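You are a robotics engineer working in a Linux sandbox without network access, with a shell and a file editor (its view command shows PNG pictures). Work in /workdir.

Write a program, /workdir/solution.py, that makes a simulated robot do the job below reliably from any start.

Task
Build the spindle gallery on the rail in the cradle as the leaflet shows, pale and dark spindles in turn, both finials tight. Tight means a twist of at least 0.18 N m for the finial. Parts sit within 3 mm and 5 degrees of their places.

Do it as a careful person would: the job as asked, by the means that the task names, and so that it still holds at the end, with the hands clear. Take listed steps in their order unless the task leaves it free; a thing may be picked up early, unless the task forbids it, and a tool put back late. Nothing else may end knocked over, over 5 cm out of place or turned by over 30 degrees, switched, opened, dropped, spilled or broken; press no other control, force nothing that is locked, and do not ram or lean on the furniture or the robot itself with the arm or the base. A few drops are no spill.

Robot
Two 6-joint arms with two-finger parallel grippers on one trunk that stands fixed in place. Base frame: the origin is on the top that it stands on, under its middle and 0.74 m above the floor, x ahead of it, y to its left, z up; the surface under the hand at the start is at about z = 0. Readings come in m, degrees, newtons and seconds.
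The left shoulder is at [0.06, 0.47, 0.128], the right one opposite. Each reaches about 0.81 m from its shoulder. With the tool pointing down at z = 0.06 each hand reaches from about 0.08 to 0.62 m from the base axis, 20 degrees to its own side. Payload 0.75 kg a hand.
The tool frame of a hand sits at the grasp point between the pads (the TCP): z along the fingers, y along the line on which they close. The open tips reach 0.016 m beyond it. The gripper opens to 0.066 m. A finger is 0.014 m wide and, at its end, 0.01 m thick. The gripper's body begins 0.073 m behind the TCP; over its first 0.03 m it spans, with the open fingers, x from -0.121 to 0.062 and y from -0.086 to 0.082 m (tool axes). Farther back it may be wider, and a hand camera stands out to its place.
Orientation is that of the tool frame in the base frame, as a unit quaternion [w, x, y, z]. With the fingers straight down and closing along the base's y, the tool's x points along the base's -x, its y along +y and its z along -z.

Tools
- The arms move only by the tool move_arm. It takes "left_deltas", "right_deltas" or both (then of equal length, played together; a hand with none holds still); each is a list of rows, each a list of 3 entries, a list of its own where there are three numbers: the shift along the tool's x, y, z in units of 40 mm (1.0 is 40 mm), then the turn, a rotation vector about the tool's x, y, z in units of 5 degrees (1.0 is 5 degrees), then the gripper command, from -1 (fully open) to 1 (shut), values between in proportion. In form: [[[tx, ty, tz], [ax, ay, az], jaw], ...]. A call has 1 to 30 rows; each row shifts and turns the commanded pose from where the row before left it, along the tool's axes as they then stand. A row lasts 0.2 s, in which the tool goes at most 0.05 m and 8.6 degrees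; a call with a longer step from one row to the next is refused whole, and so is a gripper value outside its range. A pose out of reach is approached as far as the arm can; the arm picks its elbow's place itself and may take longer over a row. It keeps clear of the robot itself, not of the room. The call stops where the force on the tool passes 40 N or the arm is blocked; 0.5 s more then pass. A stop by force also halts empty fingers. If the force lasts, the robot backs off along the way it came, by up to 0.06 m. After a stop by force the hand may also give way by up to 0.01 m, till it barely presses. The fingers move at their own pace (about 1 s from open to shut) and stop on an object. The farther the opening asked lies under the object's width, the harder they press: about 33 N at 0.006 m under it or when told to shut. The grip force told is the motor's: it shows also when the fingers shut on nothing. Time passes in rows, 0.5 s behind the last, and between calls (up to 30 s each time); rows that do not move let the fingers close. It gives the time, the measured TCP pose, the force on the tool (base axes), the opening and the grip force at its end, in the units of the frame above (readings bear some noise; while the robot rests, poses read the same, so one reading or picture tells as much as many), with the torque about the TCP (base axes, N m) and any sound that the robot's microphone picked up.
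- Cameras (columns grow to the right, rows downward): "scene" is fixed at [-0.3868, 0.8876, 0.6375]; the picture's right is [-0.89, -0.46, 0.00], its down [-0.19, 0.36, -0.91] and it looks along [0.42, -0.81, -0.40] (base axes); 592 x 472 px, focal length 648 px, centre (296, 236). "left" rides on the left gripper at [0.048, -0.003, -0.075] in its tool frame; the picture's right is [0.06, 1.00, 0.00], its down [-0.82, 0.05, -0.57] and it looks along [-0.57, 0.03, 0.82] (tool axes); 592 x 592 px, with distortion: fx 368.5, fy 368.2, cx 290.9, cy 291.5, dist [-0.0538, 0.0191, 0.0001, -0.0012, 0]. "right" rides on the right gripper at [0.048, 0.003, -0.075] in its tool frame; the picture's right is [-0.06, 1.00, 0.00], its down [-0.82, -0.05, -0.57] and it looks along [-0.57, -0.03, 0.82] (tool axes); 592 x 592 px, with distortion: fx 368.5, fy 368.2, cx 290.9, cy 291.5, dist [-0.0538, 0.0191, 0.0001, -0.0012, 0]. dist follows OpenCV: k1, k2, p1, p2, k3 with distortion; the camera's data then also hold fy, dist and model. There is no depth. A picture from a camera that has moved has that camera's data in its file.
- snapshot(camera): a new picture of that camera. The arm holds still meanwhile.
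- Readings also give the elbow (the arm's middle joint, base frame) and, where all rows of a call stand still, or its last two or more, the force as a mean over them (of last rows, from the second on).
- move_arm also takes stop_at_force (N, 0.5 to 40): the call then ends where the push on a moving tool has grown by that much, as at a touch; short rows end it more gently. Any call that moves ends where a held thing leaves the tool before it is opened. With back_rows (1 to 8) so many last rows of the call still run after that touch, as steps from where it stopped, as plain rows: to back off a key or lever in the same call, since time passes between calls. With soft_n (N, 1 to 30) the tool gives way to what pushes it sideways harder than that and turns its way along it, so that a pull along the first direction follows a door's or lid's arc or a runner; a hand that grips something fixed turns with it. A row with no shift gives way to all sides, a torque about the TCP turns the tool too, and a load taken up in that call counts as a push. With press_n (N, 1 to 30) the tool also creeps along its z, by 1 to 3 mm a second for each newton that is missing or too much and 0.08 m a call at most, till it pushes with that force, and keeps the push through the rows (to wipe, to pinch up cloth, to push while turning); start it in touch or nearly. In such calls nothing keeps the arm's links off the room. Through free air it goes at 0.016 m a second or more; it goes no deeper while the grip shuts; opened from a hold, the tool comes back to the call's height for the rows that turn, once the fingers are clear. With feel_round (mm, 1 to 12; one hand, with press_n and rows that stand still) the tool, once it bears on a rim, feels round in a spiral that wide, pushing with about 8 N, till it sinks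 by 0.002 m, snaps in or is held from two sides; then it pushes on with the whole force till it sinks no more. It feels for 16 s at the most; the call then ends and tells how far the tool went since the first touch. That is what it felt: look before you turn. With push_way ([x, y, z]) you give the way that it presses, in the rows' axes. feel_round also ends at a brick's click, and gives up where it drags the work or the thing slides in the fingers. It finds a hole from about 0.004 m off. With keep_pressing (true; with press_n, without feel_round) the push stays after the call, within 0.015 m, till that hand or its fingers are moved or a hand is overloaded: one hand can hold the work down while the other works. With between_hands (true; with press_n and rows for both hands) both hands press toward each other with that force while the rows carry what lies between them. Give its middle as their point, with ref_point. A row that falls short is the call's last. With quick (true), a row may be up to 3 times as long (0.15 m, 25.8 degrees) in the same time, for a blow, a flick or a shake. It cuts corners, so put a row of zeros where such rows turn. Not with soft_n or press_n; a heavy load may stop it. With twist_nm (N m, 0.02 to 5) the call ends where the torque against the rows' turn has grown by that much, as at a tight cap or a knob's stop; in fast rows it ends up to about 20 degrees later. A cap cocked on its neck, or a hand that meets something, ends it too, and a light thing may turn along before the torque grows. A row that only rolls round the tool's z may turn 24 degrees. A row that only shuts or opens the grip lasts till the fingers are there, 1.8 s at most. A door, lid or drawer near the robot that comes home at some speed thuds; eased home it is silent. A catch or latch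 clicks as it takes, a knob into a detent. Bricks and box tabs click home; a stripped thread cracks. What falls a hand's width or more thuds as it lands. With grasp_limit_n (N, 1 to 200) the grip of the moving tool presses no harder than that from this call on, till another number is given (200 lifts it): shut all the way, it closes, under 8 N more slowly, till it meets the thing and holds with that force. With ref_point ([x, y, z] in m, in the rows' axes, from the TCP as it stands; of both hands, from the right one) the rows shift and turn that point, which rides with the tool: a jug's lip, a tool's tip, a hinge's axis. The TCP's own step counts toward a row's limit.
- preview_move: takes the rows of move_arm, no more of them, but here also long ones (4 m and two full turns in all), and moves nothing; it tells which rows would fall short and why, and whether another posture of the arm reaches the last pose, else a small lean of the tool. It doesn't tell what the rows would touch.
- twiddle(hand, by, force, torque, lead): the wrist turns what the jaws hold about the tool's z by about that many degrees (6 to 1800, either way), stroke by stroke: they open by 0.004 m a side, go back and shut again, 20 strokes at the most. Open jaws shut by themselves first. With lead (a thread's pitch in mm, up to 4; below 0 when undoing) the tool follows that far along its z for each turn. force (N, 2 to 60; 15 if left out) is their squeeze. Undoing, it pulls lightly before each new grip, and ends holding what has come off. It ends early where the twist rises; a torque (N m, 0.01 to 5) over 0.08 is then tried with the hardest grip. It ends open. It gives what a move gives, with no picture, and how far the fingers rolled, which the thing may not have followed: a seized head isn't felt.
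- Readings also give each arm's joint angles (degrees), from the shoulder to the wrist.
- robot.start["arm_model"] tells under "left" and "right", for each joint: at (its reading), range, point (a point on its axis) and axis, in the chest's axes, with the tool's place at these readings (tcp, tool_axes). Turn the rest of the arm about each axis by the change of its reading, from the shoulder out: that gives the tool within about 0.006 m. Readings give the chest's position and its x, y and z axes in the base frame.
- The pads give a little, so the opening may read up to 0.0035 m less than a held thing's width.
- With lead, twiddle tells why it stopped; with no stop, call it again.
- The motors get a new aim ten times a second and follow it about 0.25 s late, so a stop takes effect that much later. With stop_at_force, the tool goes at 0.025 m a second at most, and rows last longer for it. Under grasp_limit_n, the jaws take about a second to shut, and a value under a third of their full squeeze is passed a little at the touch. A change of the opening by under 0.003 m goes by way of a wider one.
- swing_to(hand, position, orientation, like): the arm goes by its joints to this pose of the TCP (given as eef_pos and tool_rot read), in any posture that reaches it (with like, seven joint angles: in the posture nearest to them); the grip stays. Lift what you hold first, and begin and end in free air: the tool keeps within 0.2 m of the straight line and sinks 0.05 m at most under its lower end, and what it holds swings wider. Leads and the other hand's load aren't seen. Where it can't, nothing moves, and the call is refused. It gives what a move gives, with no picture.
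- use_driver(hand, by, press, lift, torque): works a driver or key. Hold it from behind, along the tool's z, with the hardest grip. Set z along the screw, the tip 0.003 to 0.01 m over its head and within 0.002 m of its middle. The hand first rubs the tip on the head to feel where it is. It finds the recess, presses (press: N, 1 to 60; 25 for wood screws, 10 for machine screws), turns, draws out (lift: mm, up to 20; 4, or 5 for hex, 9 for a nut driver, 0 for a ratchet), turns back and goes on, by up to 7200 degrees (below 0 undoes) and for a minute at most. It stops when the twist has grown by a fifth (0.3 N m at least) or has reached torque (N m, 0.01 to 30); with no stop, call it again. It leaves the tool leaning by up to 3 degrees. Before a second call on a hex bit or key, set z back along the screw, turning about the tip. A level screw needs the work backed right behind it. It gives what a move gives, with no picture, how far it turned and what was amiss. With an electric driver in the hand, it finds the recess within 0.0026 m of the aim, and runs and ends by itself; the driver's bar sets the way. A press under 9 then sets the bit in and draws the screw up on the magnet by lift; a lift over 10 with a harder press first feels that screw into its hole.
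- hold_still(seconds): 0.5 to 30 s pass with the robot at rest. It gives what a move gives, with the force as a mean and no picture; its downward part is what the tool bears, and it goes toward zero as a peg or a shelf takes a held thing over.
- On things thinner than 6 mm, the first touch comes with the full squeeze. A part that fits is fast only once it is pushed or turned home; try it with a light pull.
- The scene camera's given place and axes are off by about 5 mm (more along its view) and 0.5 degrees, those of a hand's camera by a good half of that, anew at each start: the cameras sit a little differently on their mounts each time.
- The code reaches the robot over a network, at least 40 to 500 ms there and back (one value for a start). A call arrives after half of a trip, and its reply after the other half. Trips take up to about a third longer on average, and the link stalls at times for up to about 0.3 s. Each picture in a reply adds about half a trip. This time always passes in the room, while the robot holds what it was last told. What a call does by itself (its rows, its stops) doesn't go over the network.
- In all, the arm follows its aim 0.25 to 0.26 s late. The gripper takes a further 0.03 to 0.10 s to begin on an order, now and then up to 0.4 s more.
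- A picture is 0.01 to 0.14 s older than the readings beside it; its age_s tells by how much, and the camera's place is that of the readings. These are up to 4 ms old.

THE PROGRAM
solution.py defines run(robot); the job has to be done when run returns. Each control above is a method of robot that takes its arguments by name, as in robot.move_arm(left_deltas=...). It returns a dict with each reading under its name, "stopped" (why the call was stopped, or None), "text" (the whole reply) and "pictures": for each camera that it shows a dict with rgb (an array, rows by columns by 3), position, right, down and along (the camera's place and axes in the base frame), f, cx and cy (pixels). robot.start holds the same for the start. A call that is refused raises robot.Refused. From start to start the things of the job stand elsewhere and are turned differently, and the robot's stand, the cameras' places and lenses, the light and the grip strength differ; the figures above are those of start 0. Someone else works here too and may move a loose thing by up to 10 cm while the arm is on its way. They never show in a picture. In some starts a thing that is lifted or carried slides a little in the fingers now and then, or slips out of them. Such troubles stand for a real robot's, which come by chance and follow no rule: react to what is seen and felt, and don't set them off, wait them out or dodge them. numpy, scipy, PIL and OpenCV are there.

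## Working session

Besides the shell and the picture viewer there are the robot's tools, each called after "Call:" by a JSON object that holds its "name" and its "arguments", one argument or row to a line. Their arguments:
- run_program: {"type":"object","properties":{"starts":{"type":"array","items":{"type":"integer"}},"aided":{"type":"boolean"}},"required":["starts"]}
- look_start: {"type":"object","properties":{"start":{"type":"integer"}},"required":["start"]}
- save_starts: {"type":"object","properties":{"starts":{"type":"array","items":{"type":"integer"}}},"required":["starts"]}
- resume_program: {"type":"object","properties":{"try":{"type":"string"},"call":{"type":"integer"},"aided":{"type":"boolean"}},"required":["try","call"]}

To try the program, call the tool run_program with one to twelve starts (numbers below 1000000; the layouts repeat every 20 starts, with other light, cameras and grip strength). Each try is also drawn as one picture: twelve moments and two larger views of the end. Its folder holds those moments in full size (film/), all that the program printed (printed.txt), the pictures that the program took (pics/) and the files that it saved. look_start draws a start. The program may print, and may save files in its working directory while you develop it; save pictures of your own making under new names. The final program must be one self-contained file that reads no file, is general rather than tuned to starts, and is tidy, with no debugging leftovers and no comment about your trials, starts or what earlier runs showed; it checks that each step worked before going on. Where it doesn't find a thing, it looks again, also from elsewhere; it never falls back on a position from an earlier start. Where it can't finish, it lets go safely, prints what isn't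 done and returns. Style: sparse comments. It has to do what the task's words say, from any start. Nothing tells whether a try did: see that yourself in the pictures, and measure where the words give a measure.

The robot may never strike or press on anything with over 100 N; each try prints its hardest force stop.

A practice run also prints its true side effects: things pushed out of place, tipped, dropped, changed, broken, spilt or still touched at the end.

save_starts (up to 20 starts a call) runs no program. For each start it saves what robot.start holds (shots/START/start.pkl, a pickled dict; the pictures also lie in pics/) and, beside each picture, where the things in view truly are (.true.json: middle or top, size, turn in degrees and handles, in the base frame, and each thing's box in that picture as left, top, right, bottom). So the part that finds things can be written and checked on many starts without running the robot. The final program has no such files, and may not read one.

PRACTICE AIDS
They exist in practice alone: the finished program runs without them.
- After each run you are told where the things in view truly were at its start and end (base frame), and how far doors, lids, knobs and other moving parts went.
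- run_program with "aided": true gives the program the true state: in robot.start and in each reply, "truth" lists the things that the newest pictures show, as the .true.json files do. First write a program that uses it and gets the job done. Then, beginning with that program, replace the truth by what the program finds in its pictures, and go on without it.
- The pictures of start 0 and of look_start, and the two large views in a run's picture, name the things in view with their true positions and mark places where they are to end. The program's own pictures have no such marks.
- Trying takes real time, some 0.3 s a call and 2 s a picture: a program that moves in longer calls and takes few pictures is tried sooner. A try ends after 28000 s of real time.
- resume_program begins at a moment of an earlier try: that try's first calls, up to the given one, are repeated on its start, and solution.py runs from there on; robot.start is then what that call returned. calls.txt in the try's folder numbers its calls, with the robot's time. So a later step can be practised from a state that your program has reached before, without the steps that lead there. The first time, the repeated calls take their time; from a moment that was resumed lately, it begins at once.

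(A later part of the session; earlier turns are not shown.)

View /tmp/a.png

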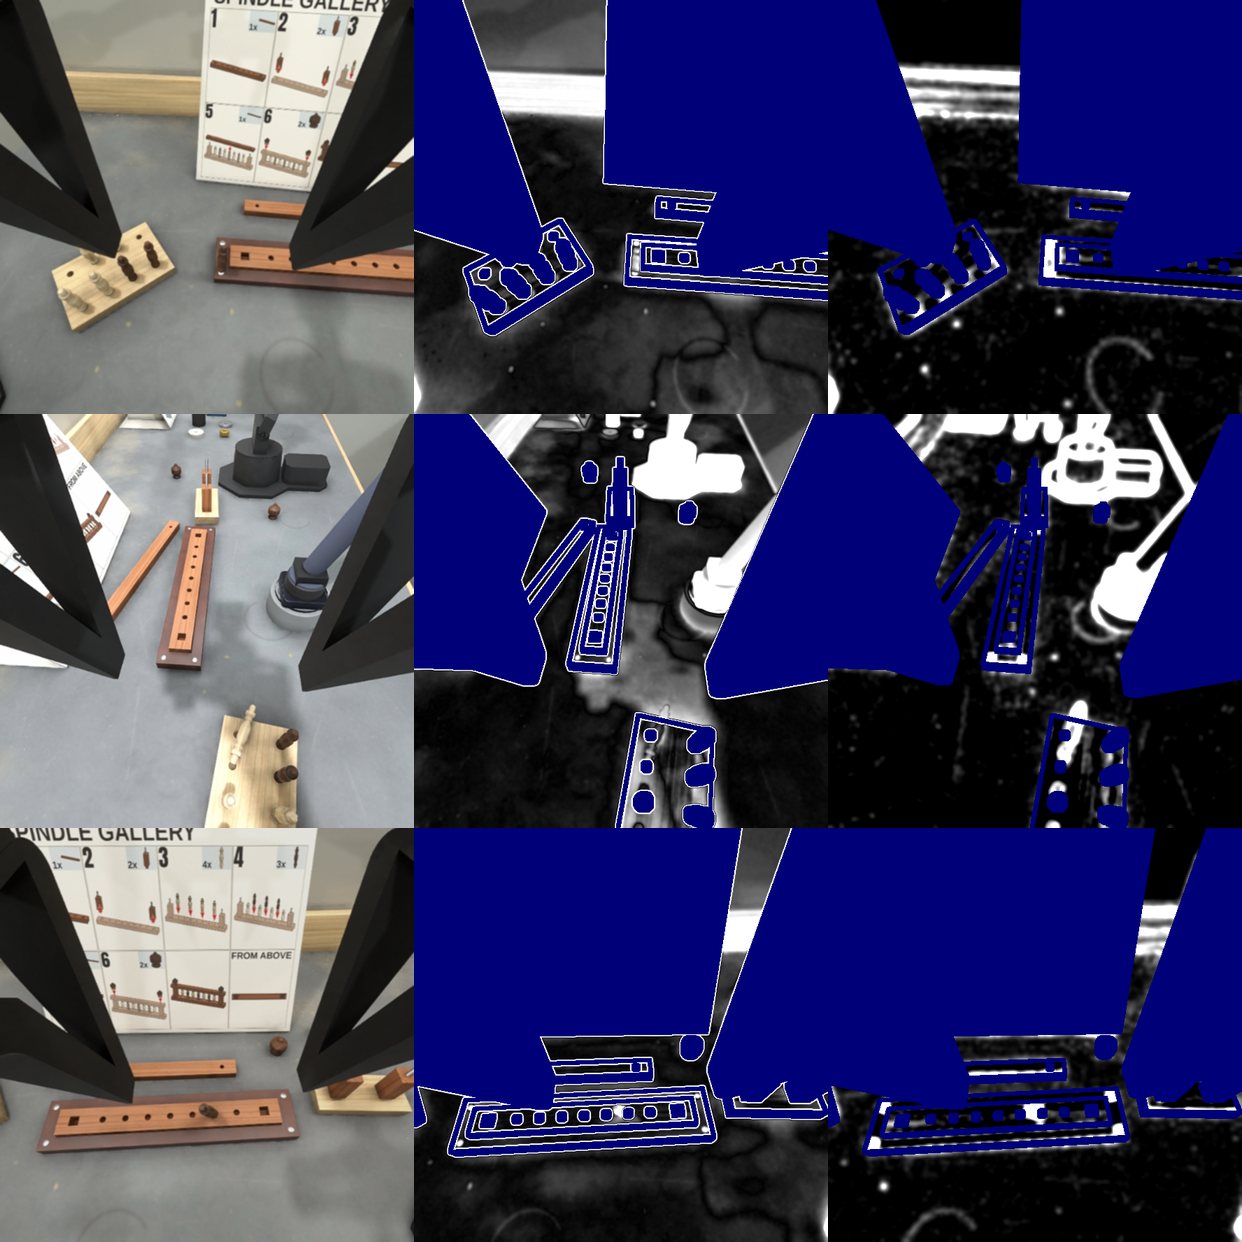

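```bash
cd /workdir && ls && wc -l src/*.py dev/*.py && cat b.sh f.sh && cat src/a_geom.py src/b_shapes.py
```

```text
b.sh
dev
f.sh
lay.py
pics
runs
shots
solution.py
src
start0
    76 src/a_geom.py
    70 src/b_shapes.py
   196 src/c_view.py
   288 src/d_world.py
   167 src/e_arm.py
   199 src/f_plan.py
   534 src/g_job.py
    26 dev/ba.py
    25 dev/ba2.py
    13 dev/crop.py
    76 dev/dbg.py
    20 dev/e1.py
    24 dev/e2.py
    54 dev/e3.py
    18 dev/e4.py
    19 dev/e5.py
     4 dev/ed.py
    25 dev/fault.py
    44 dev/fing.py
   298 dev/g_old.py
    18 dev/k1.py
    26 dev/kin.py
     6 dev/ld.py
    36 dev/lib0.py
    39 dev/lib1.py
    13 dev/mont.py
    21 dev/mv.py
    22 dev/odd.py
    34 dev/pl.py
    22 dev/prev.py
    29 dev/rf.py
    10 dev/st.py
    24 dev/sv.py
    21 dev/t.py
    11 dev/tru.py
    20 dev/u.py
    29 dev/v0.py
   122 dev/v1.py
  2679 total
cd /workdir; cat src/[a-z]_*.py > solution.py; [ "$1" = final ] || cat dev/dbg.py >> solution.py; python -m pyflakes solution.py 2>/dev/null; python -c "import ast;ast.parse(open('solution.py').read())"; wc -l solution.py
cd /workdir; sh b.sh; sed "s/__KINDS__/$1/" dev/fault.py >> solution.py; python -m pyflakes solution.py
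"""Builds the spindle gallery. Lengths are in mm and angles in degrees."""
from collections import namedtuple
from functools import lru_cache

import cv2
import numpy as np
from numpy.linalg import inv, norm
from scipy.spatial.transform import Rotation

# ---------------------------------------------------------------- geometry


def turn(vector):
    return cv2.Rodrigues(np.radians(np.asarray(vector, float)))[0]


def pose(x=0, y=0, z=0, rx=0, ry=0, rz=0):
    T = np.eye(4)
    T[:3, :3], T[:3, 3] = turn((rx, ry, rz)), (x, y, z)
    return T


def unpose(T):
    return np.r_[T[:3, 3], Rotation.from_matrix(T[:3, :3]).as_rotvec(degrees=True)]


def apply(T, points):
    return np.asarray(points) @ T[:3, :3].T + T[:3, 3]


def between(A, B, share):
    T = A @ pose(0, 0, 0, *share * unpose(inv(A) @ B)[3:])
    T[:3, 3] = A[:3, 3] + share * (B[:3, 3] - A[:3, 3])
    return T


def heading(T):
    return np.degrees(np.arctan2(T[1, 0], T[0, 0]))


def lean(T):
    return np.degrees(np.arccos(np.clip(T[2, 2], -1, 1)))


DOWN = pose(ry=180)
UPPER_ARM, FOREARM, HAND = 305.9, 300.0, 199.8
SHOULDER = {"left": np.array([60, 470, 128.2]), "right": np.array([60, -470, 128.2])}
FLANGE = turn((0, 90, 0))


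def forward(side, q):
    upper = turn((0, 0, q[0])) @ turn((0, q[1], 0))
    fore = upper @ turn((0, q[2] - 90, 0))
    hand = fore @ turn((q[3], 0, 0)) @ turn((0, q[4], 0)) @ turn((q[5], 0, 0))
    T = np.eye(4)
    T[:3, :3] = hand @ FLANGE
    T[:3, 3] = SHOULDER[side] + UPPER_ARM * upper[:, 2] + FOREARM * fore[:, 0] + HAND * hand[:, 0]
    return T


def stretch(side, T):
    return norm(T[:3, 3] - HAND * T[:3, 2] - SHOULDER[side])


def joints(side, T):
    w = T[:3, 3] - HAND * T[:3, 2] - SHOULDER[side]
    a, b, d = UPPER_ARM, FOREARM, np.clip(norm(w), 20, UPPER_ARM + FOREARM - 0.01)
    q0, q1, q2 = np.degrees([
        np.arctan2(w[1], w[0]),
        np.arctan2(np.hypot(w[0], w[1]), w[2]) - np.arccos((a * a + d * d - b * b) / (2 * a * d)),
        np.pi - np.arccos((a * a + b * b - d * d) / (2 * a * b))])
    M = (turn((0, 0, q0)) @ turn((0, q1 + q2 - 90, 0))).T @ T[:3, :3] @ FLANGE.T
    wrist = np.arctan2(M[1, 0], -M[2, 0]), np.arccos(np.clip(M[0, 0], -1, 1)), np.arctan2(M[0, 1], M[0, 2])
    return np.r_[q0, q1, q2, np.degrees(wrist)]


# ---------------------------------------------------------------- shapes

COLOURS = {"table": (125, 125, 125), "rail": (178, 122, 90), "cradle": (100, 72, 68), "rack": (185, 160, 122),
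           "pale": (170, 147, 108), "dark": (78, 53, 40), "post": (135, 85, 58), "hole": (58, 32, 18),
           "steel": (165, 165, 165), "finger": (38, 38, 38), "rail side": (115, 70, 48), "rack side": (125, 105, 75),
           "cradle side": (52, 35, 33), "paper": (200, 200, 200)}
RAIL_TOP, RACK_TOP, POST_X = 27.0, 19.0, 128.0


def block(hx, hy, z0, z1, x=0, y=0):
    return np.array([(x + a * hx, y + b * hy, z) for a in (-1, 1) for b in (-1, 1) for z in (z0, z1)], float)


def lathe(*profile, x=0, y=0):
    a = np.arange(24) * np.pi / 12
    return np.vstack([np.c_[x + 1.005 * r * np.cos(a), y + 1.005 * r * np.sin(a), z + 0 * a] for r, z in profile])


def mirrored(piece):
    return piece * (1, 1, -1)


SPINDLE_END = [lathe((4.5, 15), (5.5, 17.5), (4.2, 21)), lathe((4.2, 21), (6.5, 24), (6.5, 28))]
SPINDLE_TENON = lathe((4, 28), (4, 36.3), (2.5, 38))
SPINDLE = [lathe((4.5, -15), (7, -7), (7, 7), (4.5, 15)), *SPINDLE_END, *map(mirrored, SPINDLE_END), SPINDLE_TENON]
STUD = lathe((3, 21), (3, 47), (2.2, 48))
SPINDLE_PLACES = [pose(x, y, 47) for x in (-54, -18, 18, 54) for y in (-28, 28)]
POST_PLACES = [pose(x, 0, 54) for x in (-35, 35)]


def slab(colour, hx, hy, z0, z1):
    return [(colour + " side", [block(hx, hy, z0, z1)]), (colour, [block(hx, hy, z1, z1)])]


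def holes(z, places, radius=None):
    return ("hole", [lathe((radius, z), x=x, y=y) if radius else block(6.2, 6.2, z, z, x, y) for x, y in places])


# A shape is a list of bodies, each a colour and convex pieces, in the order that they cover one another.
SHAPES = {
    "rail": [*slab("cradle", 172, 34.2, 0, 17.3), *slab("rail", 150, 17, 17.3, RAIL_TOP),
             holes(RAIL_TOP, [(30 * i, 0) for i in range(-3, 4)], 4.1), holes(RAIL_TOP, [(-POST_X, 0), (POST_X, 0)])],
    "spindle rack": [*slab("rack", 75, 48, 0, RACK_TOP), holes(RACK_TOP, [T[:2, 3] for T in SPINDLE_PLACES], 4.3)],
    "post rack": [*slab("rack", 65, 28, 0, RACK_TOP), holes(RACK_TOP, [T[:2, 3] for T in POST_PLACES])],
    "top rail": [*slab("rail", 150, 12, -8, 8), holes(8, [(-POST_X, 0), (POST_X, 0)], 3.5)],
    "leaflet": [("paper", [np.array([(x, y, z) for x in (-215, 215) for y, z in ((0, 0), (134, 265), (193, 0))])])],
    "post": [("post", [block(11, 11, -35, 21)]), ("steel", [STUD])],
    "spindle": [(None, SPINDLE)],
    "pale": [("pale", SPINDLE)],
    "dark": [("dark", SPINDLE)],
    "lying post": [("post", [block(11, 11, -35, 21), block(6, 6, -49, -35)]), ("steel", [STUD])],
    "lying pale": [("pale", [*SPINDLE, mirrored(SPINDLE_TENON)])],
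    "lying dark": [("dark", [*SPINDLE, mirrored(SPINDLE_TENON)])],
    "finial": [("dark", [lathe((11.2, -18), (11.2, -16), (7.6, -11.5)), lathe((4.9, 13.5), (3, 18)),
                         lathe((7.6, -11.5), (14, -4.5), (14, 5.7), (4.9, 13.5))])],
}


def moved(T, bodies):
    return [(colour, [apply(T, piece) for piece in pieces]) for colour, pieces in bodies]


def finger_bodies(width):
    """The fingers as their own camera sees them, and the carriages that hide the corners of the picture."""
    plate = np.array([(7.7, 0, 16.9), (-2.1, 0, 16.9), (7.7, 2.2, 16.9),
                      (-28.1, 7.2, -55), (22.4, 7.2, -55), (22.4, 32.6, -55)]) + (0, width / 2, 0)
    carriage = block(25, 40, -60, -41, y=width / 2 + 56)
    return [("finger", [plate, plate * (1, -1, 1)]), (None, [carriage, carriage * (1, -1, 1)])]
```

```bash
cd /workdir && cat src/c_view.py src/d_world.py
```

```text
# ---------------------------------------------------------------- pictures

MOUNT = {"left": pose(47.6, -2.7, -74.1, -28.07, -26.42, 83.63),
         "right": pose(47.5, 2.7, -74.9, -26.83, -28.53, 90.22)}
TONES = {name: np.log(np.array(rgb) + 10.0) for name, rgb in COLOURS.items()}
# A fit: the correction, its covariance, the share of the outline found, that share among the points that fix the
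# thing along its length, the number of points, and a source of other guesses along that length.
Fit = namedtuple("Fit", "step spread share lengthwise count slides")


def contrast(step):
    """A difference of log colours, with its brightness part played down."""
    return step - 0.7 * step.mean(-1, keepdims=True)


class View:
    def __init__(self, side, picture, width=66):
        self.side = side
        u, _, vt = np.linalg.svd(np.c_[picture["right"], picture["down"], picture["along"]])
        camera = pose(*1000 * np.array(picture["position"]))
        camera[:3, :3] = u @ vt
        self.tool = camera @ inv(MOUNT[side])
        self.q, self.width, self.camera = joints(side, self.tool), width, camera
        self.f = np.array([picture["f"], picture.get("fy", picture["f"])])
        self.c = np.array([picture["cx"], picture["cy"]])
        K = np.array([[self.f[0], 0, self.c[0]], [0, self.f[1], self.c[1]], [0, 0, 1]])
        self.size = np.array(picture["rgb"].shape[1::-1])
        maps = cv2.initUndistortRectifyMap(K, np.array(picture.get("dist", [0] * 5), float), None, K,
                                           tuple(self.size.tolist()), cv2.CV_32FC1)
        sharp = cv2.remap(picture["rgb"].astype(np.float32), *maps, cv2.INTER_CUBIC, borderMode=cv2.BORDER_REPLICATE)
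        self.image = cv2.GaussianBlur(np.maximum(sharp, 0), (0, 0), 0.7)

    def project(self, P):
        return P[..., :2] / np.maximum(P[..., 2:], 1) * self.f + self.c

    def rays(self, uv):
        return np.c_[(uv - self.c) / self.f, np.ones(len(uv))]

    def sample(self, uv):
        flat = uv.astype(np.float32).reshape(len(uv), -1, 2)
        values = cv2.remap(self.image, flat, None, cv2.INTER_LINEAR, borderMode=cv2.BORDER_REPLICATE)
        return values.reshape(*uv.shape[:-1], 3)

    def inside(self, uv, margin=4):
        return ((uv > margin) & (uv < self.size - 1 - margin)).all(-1)

    def lookup(self, grid, uv):
        u = np.clip(np.round(uv), 0, self.size - 1).astype(int)
        return grid[u[..., 1], u[..., 0]]

    def tones(self, hidden):
        """Log colours over the table's own: brightness, redness and warmth."""
        tone = np.log(cv2.GaussianBlur(self.image, (0, 0), 0.8) + 10)
        free = tone[::4, ::4][~hidden[::4, ::4]]
        warmth = free[:, 0] - free[:, 2]
        tone -= np.median(free[warmth <= np.percentile(warmth, 50)], 0) if len(free) else 0
        return tone.mean(-1), tone[..., 0] - tone[..., 1], tone[..., 0] - tone[..., 2]

    def hull(self, P):
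        behind = P[:, 2] < 10
        if behind.all():
            return None
        if behind.any():
            a, b = P[behind][:, None], P[~behind][None]
            P = np.vstack([P[~behind], (a + (b - a) * (10 - a[..., 2:]) / (b - a)[..., 2:]).reshape(-1, 3)])
        uv = self.project(P)
        if (uv.max(0) < 0).any() or (uv.min(0) > self.size).any():
            return None
        return P[cv2.convexHull(uv.astype(np.float32), returnPoints=False)[:, 0]]

    def paint(self, bodies):
        """bodies: (colour, pieces in camera axes), the last on top. Gives their labels and their hulls."""
        labels, hulls = np.zeros(self.size[::-1], np.uint8), []
        for label, (colour, pieces) in enumerate(bodies, 1):
            hulls.append([h for h in map(self.hull, pieces) if h is not None and len(h) > 2])
            for h in hulls[-1]:
                corners = np.round(self.project(h) * 8).astype(np.int32)
                cv2.fillConvexPoly(labels, corners, label, shift=3)
                if colour is None:
                    cv2.polylines(labels, [corners], True, label, 12, shift=3)
        return labels, hulls

    def outline(self, bodies, wanted):
        """Visible outline points of the wanted bodies, their outward normals and the colour step across them."""
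        labels, hulls = self.paint(bodies)
        tones = np.array([TONES["table"]] + [TONES.get(colour, [np.nan] * 3) for colour, _ in bodies])
        found = [np.zeros((0, 8))]
        for k in wanted:
            for h in hulls[k]:
                uv, h2 = self.project(h), np.roll(h, -1, 0)
                along = np.roll(uv, -1, 0) - uv
                length = norm(along, axis=1) + 1e-9
                ends = np.cumsum(length)
                s = np.arange(1, ends[-1], np.clip(ends[-1] / 50, 2.5, 4.5))
                i = np.searchsorted(ends, s)
                t = (1 - (ends[i] - s) / length[i])[:, None]
                at, normal = uv[i] + t * along[i], along[i, ::-1] * (1, -1) / length[i, None]
                t = t * h[i, 2:] / (t * h[i, 2:] + (1 - t) * h2[i, 2:])
                inner, outer = self.lookup(labels, at - 1.5 * normal), self.lookup(labels, at + 2.5 * normal)
                step = contrast(tones[k + 1] - tones[outer])
                keep = self.inside(at) & (inner == k + 1) & (outer <= k) & (norm(step, axis=1) > 0.17)
                found.append(np.c_[h[i] + t * (h2[i] - h[i]), normal, step][keep])
        found = np.vstack(found)
        return found[:, :3], found[:, 3:5], found[:, 5:] / norm(found[:, 5:], axis=1, keepdims=True)

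    def profiles(self, uv, normal, step, reach):
        """Along each normal: the offsets, how well the colour step there matches, and its strength."""
        d = np.arange(-reach - 1.5, reach + 1.51, 0.5)
        across = normal[:, None, None, ::-1] * (1, -1) * np.array([-1.2, 0, 1.2])[:, None]
        colour = self.sample(uv[:, None, None] + d[:, None, None] * normal[:, None, None] + across).mean(2)
        a, b = colour[:, :-6], colour[:, 6:]
        match = (contrast(np.log((a + 10) / (b + 10))) * step[:, None]).sum(-1)
        return d[3:-3], match, norm(colour[:, 1:-5] - colour[:, 5:-1], axis=-1)

    def edges(self, uv, normal, step, reach):
        """Offset of the best edge on each normal, and the trust in it."""
        d, match, strength = self.profiles(uv, normal, step, reach + 1)
        peak = (strength[:, 1:-1] >= strength[:, :-2]) & (strength[:, 1:-1] > strength[:, 2:])
        score = peak * np.tanh(np.maximum(match[:, 1:-1], 0) / 0.25) * np.exp(-(d[1:-1] / reach) ** 2)
        i, k = np.arange(len(uv)), score.argmax(1) + 1
        a, b, c = strength[i, k - 1], strength[i, k], strength[i, k + 1]
        shift = np.clip(0.25 * (a - c) / np.minimum(a - 2 * b + c, -1e-6), -0.5, 0.5)
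        return d[k] + shift, peak[i, k - 1] * np.clip((match[i, k] - 0.02) / 0.06, 0, 1)

    def best_shift(self, uv, normal, step, spread):
        """The shift in the picture that lays an outline on its edges best."""
        reach = int(np.clip(2.5 * spread, 6, 50))
        d, match, _ = self.profiles(uv, normal, step, int(1.45 * reach))
        match = cv2.GaussianBlur(np.tanh(np.maximum(match, 0) / 0.2).astype(np.float32), (15, 1), 3)
        grid = np.mgrid[-reach:reach + 1:2, -reach:reach + 1:2].reshape(2, -1).T
        k = np.clip(np.round((grid @ normal.T - d[0]) * 2).astype(int), 0, len(d) - 1)
        score = match[np.arange(len(uv)), k].mean(1) * np.exp(-0.03 * (norm(grid, axis=1) / spread) ** 2)
        return grid[score.argmax()]

    def slopes(self, M, P, normal):
        """How far outline points move along their normals with the six motions of the frame M."""
        g = normal * self.f / P[:, 2:]
        g = np.c_[g, -(g * P[:, :2]).sum(1) / P[:, 2]]
        return np.c_[g @ M[:3, :3], np.radians(np.cross(P - M[:3, 3], g) @ M[:3, :3])]

    def best_slides(self, P, normal, step, way, weight):
        """The two shifts along way, other than none, that lay an outline on edges best."""
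        shifts = np.arange(-45, 45, np.clip(np.median(P[:, 2]) / self.f[0], 0.4, 1))
        uv = self.project(P + shifts[:, None, None] * way)
        ratio = (self.sample(uv - 2 * normal) + 10) / (self.sample(uv + 2 * normal) + 10)
        match = np.tanh(np.maximum((contrast(np.log(ratio)) * step).sum(-1), 0) / 0.2)
        score, found = np.where(self.inside(uv), match, 0.5) @ weight, [0]
        for _ in range(2):
            score[abs(shifts - found[-1]) < 3] = 0
            found.append(shifts[score.argmax()])
        return found[1:]

    def settle(self, M0, S, scene, x, reaches):
        """Draws the outline onto the edges near it, starting from the correction x."""
        weight = inv(S)
        for reach in reaches:
            M = M0 @ pose(*x)
            P, normal, step = self.outline(*scene(M))
            if len(P) < 12:
                return Fit(x, S, 0.0, 0.0, len(P), None)
            J = self.slopes(M, P, normal)
            offset, trust = self.edges(self.project(P), normal, step, max(reach, 3))
            dx = np.zeros(6)
            for _ in range(6):
                w = trust / (1 + ((J @ dx - offset) / (0.3 * reach)) ** 2) * min(1, 120 / len(P))
                H = J.T @ (w[:, None] * J) + weight
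                dx = np.linalg.solve(H, J.T @ (w * offset) - weight @ x)
            x = x + dx
        found = (trust > 0.5) & (abs(J @ dx - offset) < 0.9 + 0.4 * self.f[0] / P[:, 2])
        flow = np.array([self.project(P + way) - self.project(P) for way in M[:3, :3].T])
        across = ((flow * normal).sum(-1) / (norm(flow, axis=-1) + 1e-9)) ** 2
        axis = across.sum(1).argmin()
        lengthwise = (across[axis] @ found + 6 * found.mean()) / (across[axis].sum() + 6)
        slides = lambda: [pose(*np.eye(3)[axis] * d) for d in self.best_slides(P, normal, step, M[:3, axis], across[axis])]
        return Fit(x, inv(H), found.mean(), lengthwise, len(P), slides)

    def fit(self, M0, S, scene, widest=20):
        """Fits a pose, expected at M0 in camera axes with covariance S. scene(M) gives the bodies and those to fit."""
        x, reaches = np.zeros(6), (5, 4, 3, 2)
        P, normal, step = self.outline(*scene(M0))
        if len(P) >= 12:
            J = self.slopes(M0, P, normal)
            spread = min(widest, np.median(np.sqrt((J @ S * J).sum(1))))
            if spread > 3:
                offset = normal @ self.best_shift(self.project(P), normal, step, spread)
                x, reaches = np.linalg.solve(J.T @ J / len(P) + inv(S), J.T @ offset / len(P)), (8, 6, 4, 3, 2)
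        first = best = self.settle(M0, S, scene, x, reaches)
        if first.share > 0.3 and first.lengthwise < 0.8:  # long edges and rows of holes also fit where they are not
            for slide in first.slides():
                start = unpose(pose(*first.step) @ slide)
                other = self.settle(M0, S + np.outer(start - first.step, start - first.step), scene, start, (6, 4, 3, 2))
                if other.share > best.share and other.lengthwise > max(best.lengthwise, first.lengthwise + 0.12, 0.65):
                    best = other
        return best


# ---------------------------------------------------------------- the map

COLUMNS = ("post", "spindle", "pale", "dark")
ON_TABLE = (40, 40, 0.2, 0.15, 0.15, 20)
IN_HOLE = (0.1, 0.1, 0.1, 0.2, 0.2, 0.3)
FIT_FLOOR = np.diag([0.08, 0.08, 0.08, 0.08, 0.08, 0.05]) ** 2
PLAY = np.array([0.15, 0.2, 0.25, 0.4, 0.4, 0.35])
CELL, CELLS, MAP_MIDDLE = 2.5, 500, np.array([250.0, -40.0])


class Unknown:
    """Six numbers of the map's joint estimate."""

    def __init__(self, world, spread=(0,) * 6):
        self.world, self.at = world, np.arange(6) + len(world.x)
        world.x, world.P = np.pad(world.x, (0, 6)), np.pad(world.P, (0, 6))
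        self.loosen(spread)

    @property
    def value(self):
        return self.world.x[self.at]

    def loosen(self, spread):
        self.world.P[self.at, self.at] += np.square(spread)

    def fade(self, keep, spread):
        self.world.x[self.at] *= keep
        self.world.P[self.at] *= np.reshape(keep, (-1, 1))
        self.world.P[:, self.at] *= keep
        self.loosen(spread)


class Thing(Unknown):
    def __init__(self, world, kind):
        self.kind, self.parent, self.base, self.last = kind, None, None, pose(*MAP_MIDDLE)
        super().__init__(world)
        world.things.append(self)

    def put(self, parent, T, spread):
        self.parent, self.base = parent, T
        self.fade(0, spread)

    def loosen(self, spread):
        """For a thing on the table, the spread is along the table's axes."""
        R = np.kron(np.eye(2), self.base[:3, :3] if self.base is not None and not self.parent else np.eye(3))
        self.world.P[np.ix_(self.at, self.at)] += R.T * np.square(spread) @ R

    def lose(self):
        self.last, self.parent, self.base = self.place, None, None

    def chain(self):
        return [self] + (self.parent.chain() if self.parent else [])

    @property
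    def known(self):
        return self.base is not None and (not isinstance(self.parent, Thing) or self.parent.known)

    @property
    def held(self):
        return isinstance(self.parent, Hand)

    @property
    def local(self):
        return self.base @ pose(*self.value)

    @property
    def place(self):
        return self.parent.place @ self.local if self.parent else self.local

    @property
    def shape(self):
        return SHAPES.get("lying " + self.kind if self.parent is None else self.kind) or SHAPES[self.kind]

    @property
    def layer(self):
        if self.held:
            return 5
        if self.kind in COLUMNS:
            return 1
        if self.kind == "leaflet":
            return -1
        if self.kind == "top rail":
            return 2 if self.parent else 0
        return (3 if self.parent else 1) if self.kind == "finial" else 0


class Hand:
    """Where a hand and its camera truly are: lasting joint errors, passing ones, and the camera's seat."""

    def __init__(self, world, side):
        self.world, self.side, self.q, self.last_seen = world, side, np.zeros(6), np.zeros(6)
        self.bias = Unknown(world, (0.5, 0.8, 1.0, 2.5, 2.5, 3.0))
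        self.play = Unknown(world, PLAY)
        self.eye = Unknown(world, (2, 2, 4, 0.3, 0.3, 0.3))
        world.hands[side] = self

    def chain(self):
        return [self.bias, self.play]

    @property
    def error(self):
        return self.bias.value + self.play.value

    @property
    def place(self):
        return forward(self.side, self.q + self.error)

    @property
    def mount(self):
        return MOUNT[self.side] @ pose(*self.eye.value)

    def camera(self, view):
        return forward(self.side, view.q + self.error) @ self.mount

    def advance(self, q):
        travel = abs(q - self.last_seen)
        keep = 0.995 * np.exp(-0.5 * ((travel + 0.3 * travel.max()) / 12) ** 2)
        self.play.fade(keep, PLAY * np.sqrt(1 - keep ** 2))
        self.bias.loosen(np.full(6, 0.015 * np.sqrt(travel[1:5].max())))
        self.last_seen = q


class World:
    def __init__(self):
        self.x, self.P, self.things, self.hands = np.zeros(0), np.zeros((0, 0)), [], {}

    def save(self):
        return self.x.copy(), self.P.copy(), [(t.parent, t.base) for t in self.things]

    def restore(self, saved):
        self.x, self.P = saved[0].copy(), saved[1].copy()
        for thing, (parent, base) in zip(self.things, saved[2]):
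            thing.parent, thing.base = parent, base

    def bodies(self, view, target=None, M=None):
        """All that the view should show, and which bodies belong to the target, drawn at M."""
        hand = self.hands[view.side]
        camera = hand.camera(view)
        to_camera = inv(camera)
        away = {thing: norm(thing.place[:2, 3] - camera[:2, 3]) for thing in self.things if thing.known}
        load = min((far for thing, far in away.items() if thing.held and thing.kind in COLUMNS), default=0)
        drawn = [(4, 0, False, [(None, p) for _, p in moved(inv(hand.mount), finger_bodies(view.width))])]
        for thing, far in away.items():
            member = target in thing.chain()
            T = (M @ inv(target.place) if member else to_camera) @ thing.place
            layer = 6 if thing.layer == 1 and far < load - 12 else thing.layer
            drawn.append((layer, -far, member, moved(T, thing.shape)))
        if target and target.held:
            drawn[0] = (4, 0, False, moved(inv(hand.mount), finger_bodies(view.width)))
        drawn = [(member, body) for _, _, member, shape in sorted(drawn, key=lambda d: d[:2]) for body in shape]
        return [body for _, body in drawn], [k for k, (member, body) in enumerate(drawn) if member and body[0]]

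    def measure(self, view, unknowns, relative, scene, least=0.6, widest=20):
        """Fits an outline and, if enough of it is there, corrects the map. Gives the share found, None if unseen."""
        at = np.unique(np.concatenate([u.at for u in unknowns]))
        M0, J = relative(), np.zeros((6, len(self.x)))
        for i in at:
            self.x[i] += 0.01
            J[:, i] = unpose(inv(M0) @ relative()) / 0.01
            self.x[i] -= 0.01
        S = J @ self.P @ J.T + FIT_FLOOR
        fit = view.fit(M0, S, scene, widest)
        if fit.count < 20:
            return None
        if fit.step @ np.linalg.solve(S, fit.step) > 50:
            return 0.0
        share = min(fit.share, fit.lengthwise + 0.1)
        if share >= least:
            gain = self.P @ J.T @ inv(S)
            self.x += gain @ fit.step
            self.P -= gain @ (S - fit.spread) @ gain.T
        return share

    def observe(self, view, thing, **options):
        hand = self.hands[view.side]
        share = self.measure(view, [*hand.chain(), hand.eye, *thing.chain()],
                             lambda: inv(hand.camera(view)) @ thing.place,
                             lambda M: self.bodies(view, thing, M), **options)
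        view.camera = hand.camera(view)
        return share

    def follow(self, view, thing, spread, guesses=()):
        """Observes a thing that has most likely stayed put, but may have shifted by spread or to one of the guesses."""
        before, trials = self.save(), []
        for guess in (None, pose(), *guesses):
            self.restore(before)
            if guess is not None:
                thing.put(thing.parent, thing.local @ guess, spread)
            share = self.observe(view, thing, least=0.45)
            if share is None and guess is None:
                return None
            trials.append(((share or 0) - 0.08 * (guess is not None), share or 0, self.save()))
            if max(t[1] for t in trials) > (0.85 if guess is None else 0.6):
                break
        _, share, saved = max(trials, key=lambda t: t[0])
        self.restore(saved)
        view.camera = self.hands[view.side].camera(view)
        return share

    def calibrate(self, view):
        hand = self.hands[view.side]
        (colour, plates), carriages = finger_bodies(view.width)
        for plate in plates:
            self.measure(view, [hand.eye], lambda: inv(hand.mount),
                         lambda M: (moved(M, [(colour, [plate]), carriages]), [0]), least=0.8)

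    def in_sight(self, view, thing):
        M = inv(self.hands[view.side].camera(view)) @ thing.place
        return len(view.outline(*self.bodies(view, thing, M))[0])

    def stuffs(self, view):
        """Which pixels show what stuff, leaving out those that known things explain."""
        hand = self.hands[view.side]
        bodies = moved(inv(hand.mount), finger_bodies(view.width))
        for thing in self.things:
            if thing.known:
                bodies += moved(inv(hand.mount) @ thing.local if thing.parent is hand
                                else inv(view.camera) @ thing.place, thing.shape)
        hidden = view.paint([(None, [piece for _, pieces in bodies for piece in pieces])])[0] > 0
        light, red, warm = view.tones(hidden)
        wood, reddish = warm > 0.16, red > 0.45 * warm
        return {"seen": ~hidden,
                "rack": wood & ~reddish & (light > -0.5),
                "rail": wood & reddish & (light > -0.45),
                "reddish": wood & reddish,
                "dark": (warm > 0.22) & reddish & (light < -0.3),
                "paper": ~wood & (light > 0.25),
                "bare": ~wood & (light < 0.3)}

    def search(self, views, pattern, step=4):
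        """The poses on the table at which a pattern matches best, with their scores."""
        height, patches, turns, _ = pattern
        axis = (np.arange(CELLS) - CELLS / 2) * CELL
        grid = np.stack([*np.meshgrid(axis + MAP_MIDDLE[0], axis + MAP_MIDDLE[1]), np.full((CELLS, CELLS), height)], -1)
        maps = {name: np.zeros((CELLS, CELLS), np.float32) for name in {"seen", *(p[0] for p in patches)}}
        for view in views:
            P = apply(inv(view.camera), grid)
            uv, stuffs = view.project(P), self.stuffs(view)
            weight = (view.inside(uv) & (P[..., 2] > 30) & view.lookup(stuffs["seen"], uv)) * (300 / norm(P, axis=-1)) ** 6
            for name in maps:
                maps[name] += weight * view.lookup(stuffs[name], uv)
        seen = maps.pop("seen") + 0.004
        maps = {name: (value + 0.4 * 0.004) / seen for name, value in maps.items()}
        best, best_yaw = np.zeros((CELLS, CELLS), np.float32), np.zeros((CELLS, CELLS))
        for yaw in range(0, turns, step):
            A = cv2.getRotationMatrix2D((CELLS / 2, CELLS / 2), yaw, 1)
            turned = {name: cv2.warpAffine(value, A, (CELLS, CELLS)) for name, value in maps.items()}
            score = np.ones((CELLS, CELLS), np.float32)
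            for name, x, y, hx, hy, weight in patches:
                mean = cv2.blur(turned[name], (2 * round(hx / CELL) + 1, 2 * round(hy / CELL) + 1))
                score *= np.roll(0.1 + 0.9 * np.maximum(mean, 0), (-round(y / CELL), -round(x / CELL)), (0, 1)) ** weight
            score = cv2.warpAffine(score, A, (CELLS, CELLS), flags=cv2.WARP_INVERSE_MAP | cv2.INTER_LINEAR)
            best_yaw[score > best] = yaw
            best = np.maximum(best, score)
        best[(abs(grid[..., 0] - 280) > 370) | (abs(grid[..., 1]) > 570)] = 0
        found = []
        for _ in range(4):
            i = np.unravel_index(best.argmax(), best.shape)
            found.append((float(best[i]), pose(*grid[i][:2], rz=best_yaw[i])))
            best[norm(grid[..., :2] - grid[i][:2], axis=-1) < 30] = 0
        return found


def framed(stuff, hx, hy, gap, weight=0.25):
    """Patches for a box of one stuff with bare table round it."""
    return [(stuff, 0, 0, hx, hy, 1),
            *[("bare", s * (hx + gap), 0, 4, hy, weight) for s in (-1, 1)],
            *[("bare", 0, s * (hy + gap), hx, 4, weight) for s in (-1, 1)]]


# How a thing looks from above: the height of its top, patches (stuff, x, y, half length, half width, weight), the turn
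# after which these repeat, and the poses in which it may rest there.
Pattern = namedtuple("Pattern", "height patches turns rests")
PATTERNS = {
    "rail": Pattern(RAIL_TOP, framed("rail", 150, 16, 36, 0.1), 180, [pose()]),
    "spindle rack": Pattern(RACK_TOP, framed("rack", 74, 47, 14), 180, [pose()]),
    "post rack": Pattern(RACK_TOP, framed("rack", 64, 27, 14), 180, [pose()]),
    "top rail": Pattern(16, framed("rail", 149, 11, 12), 180, [pose(z=8)]),
    "finial": Pattern(18, framed("dark", 8, 8, 20), 1,
                      [pose(z=18)] + [pose(z=14, rz=yaw) @ pose(ry=90) for yaw in range(0, 360, 45)]),
    "pale": Pattern(8, framed("rack", 32, 3, 13, 0.1), 180, [pose(z=7, ry=90)]),
    "dark": Pattern(8, framed("dark", 32, 3, 13, 0.1), 180, [pose(z=7, ry=90)]),
    "post": Pattern(18, framed("reddish", 28, 9, 13, 0.1), 180, [pose(11, 0, 11, ry=90), pose(-11, 0, 11, ry=-90)]),
    "leaflet": Pattern(0, [("paper", 0, 14, 208, 12, 1), ("bare", 0, -9, 208, 7, 0.5),
                           ("bare", -225, 6, 12, 8, 0.2), ("bare", 225, 6, 12, 8, 0.2)], 360, [pose()]),
}
```

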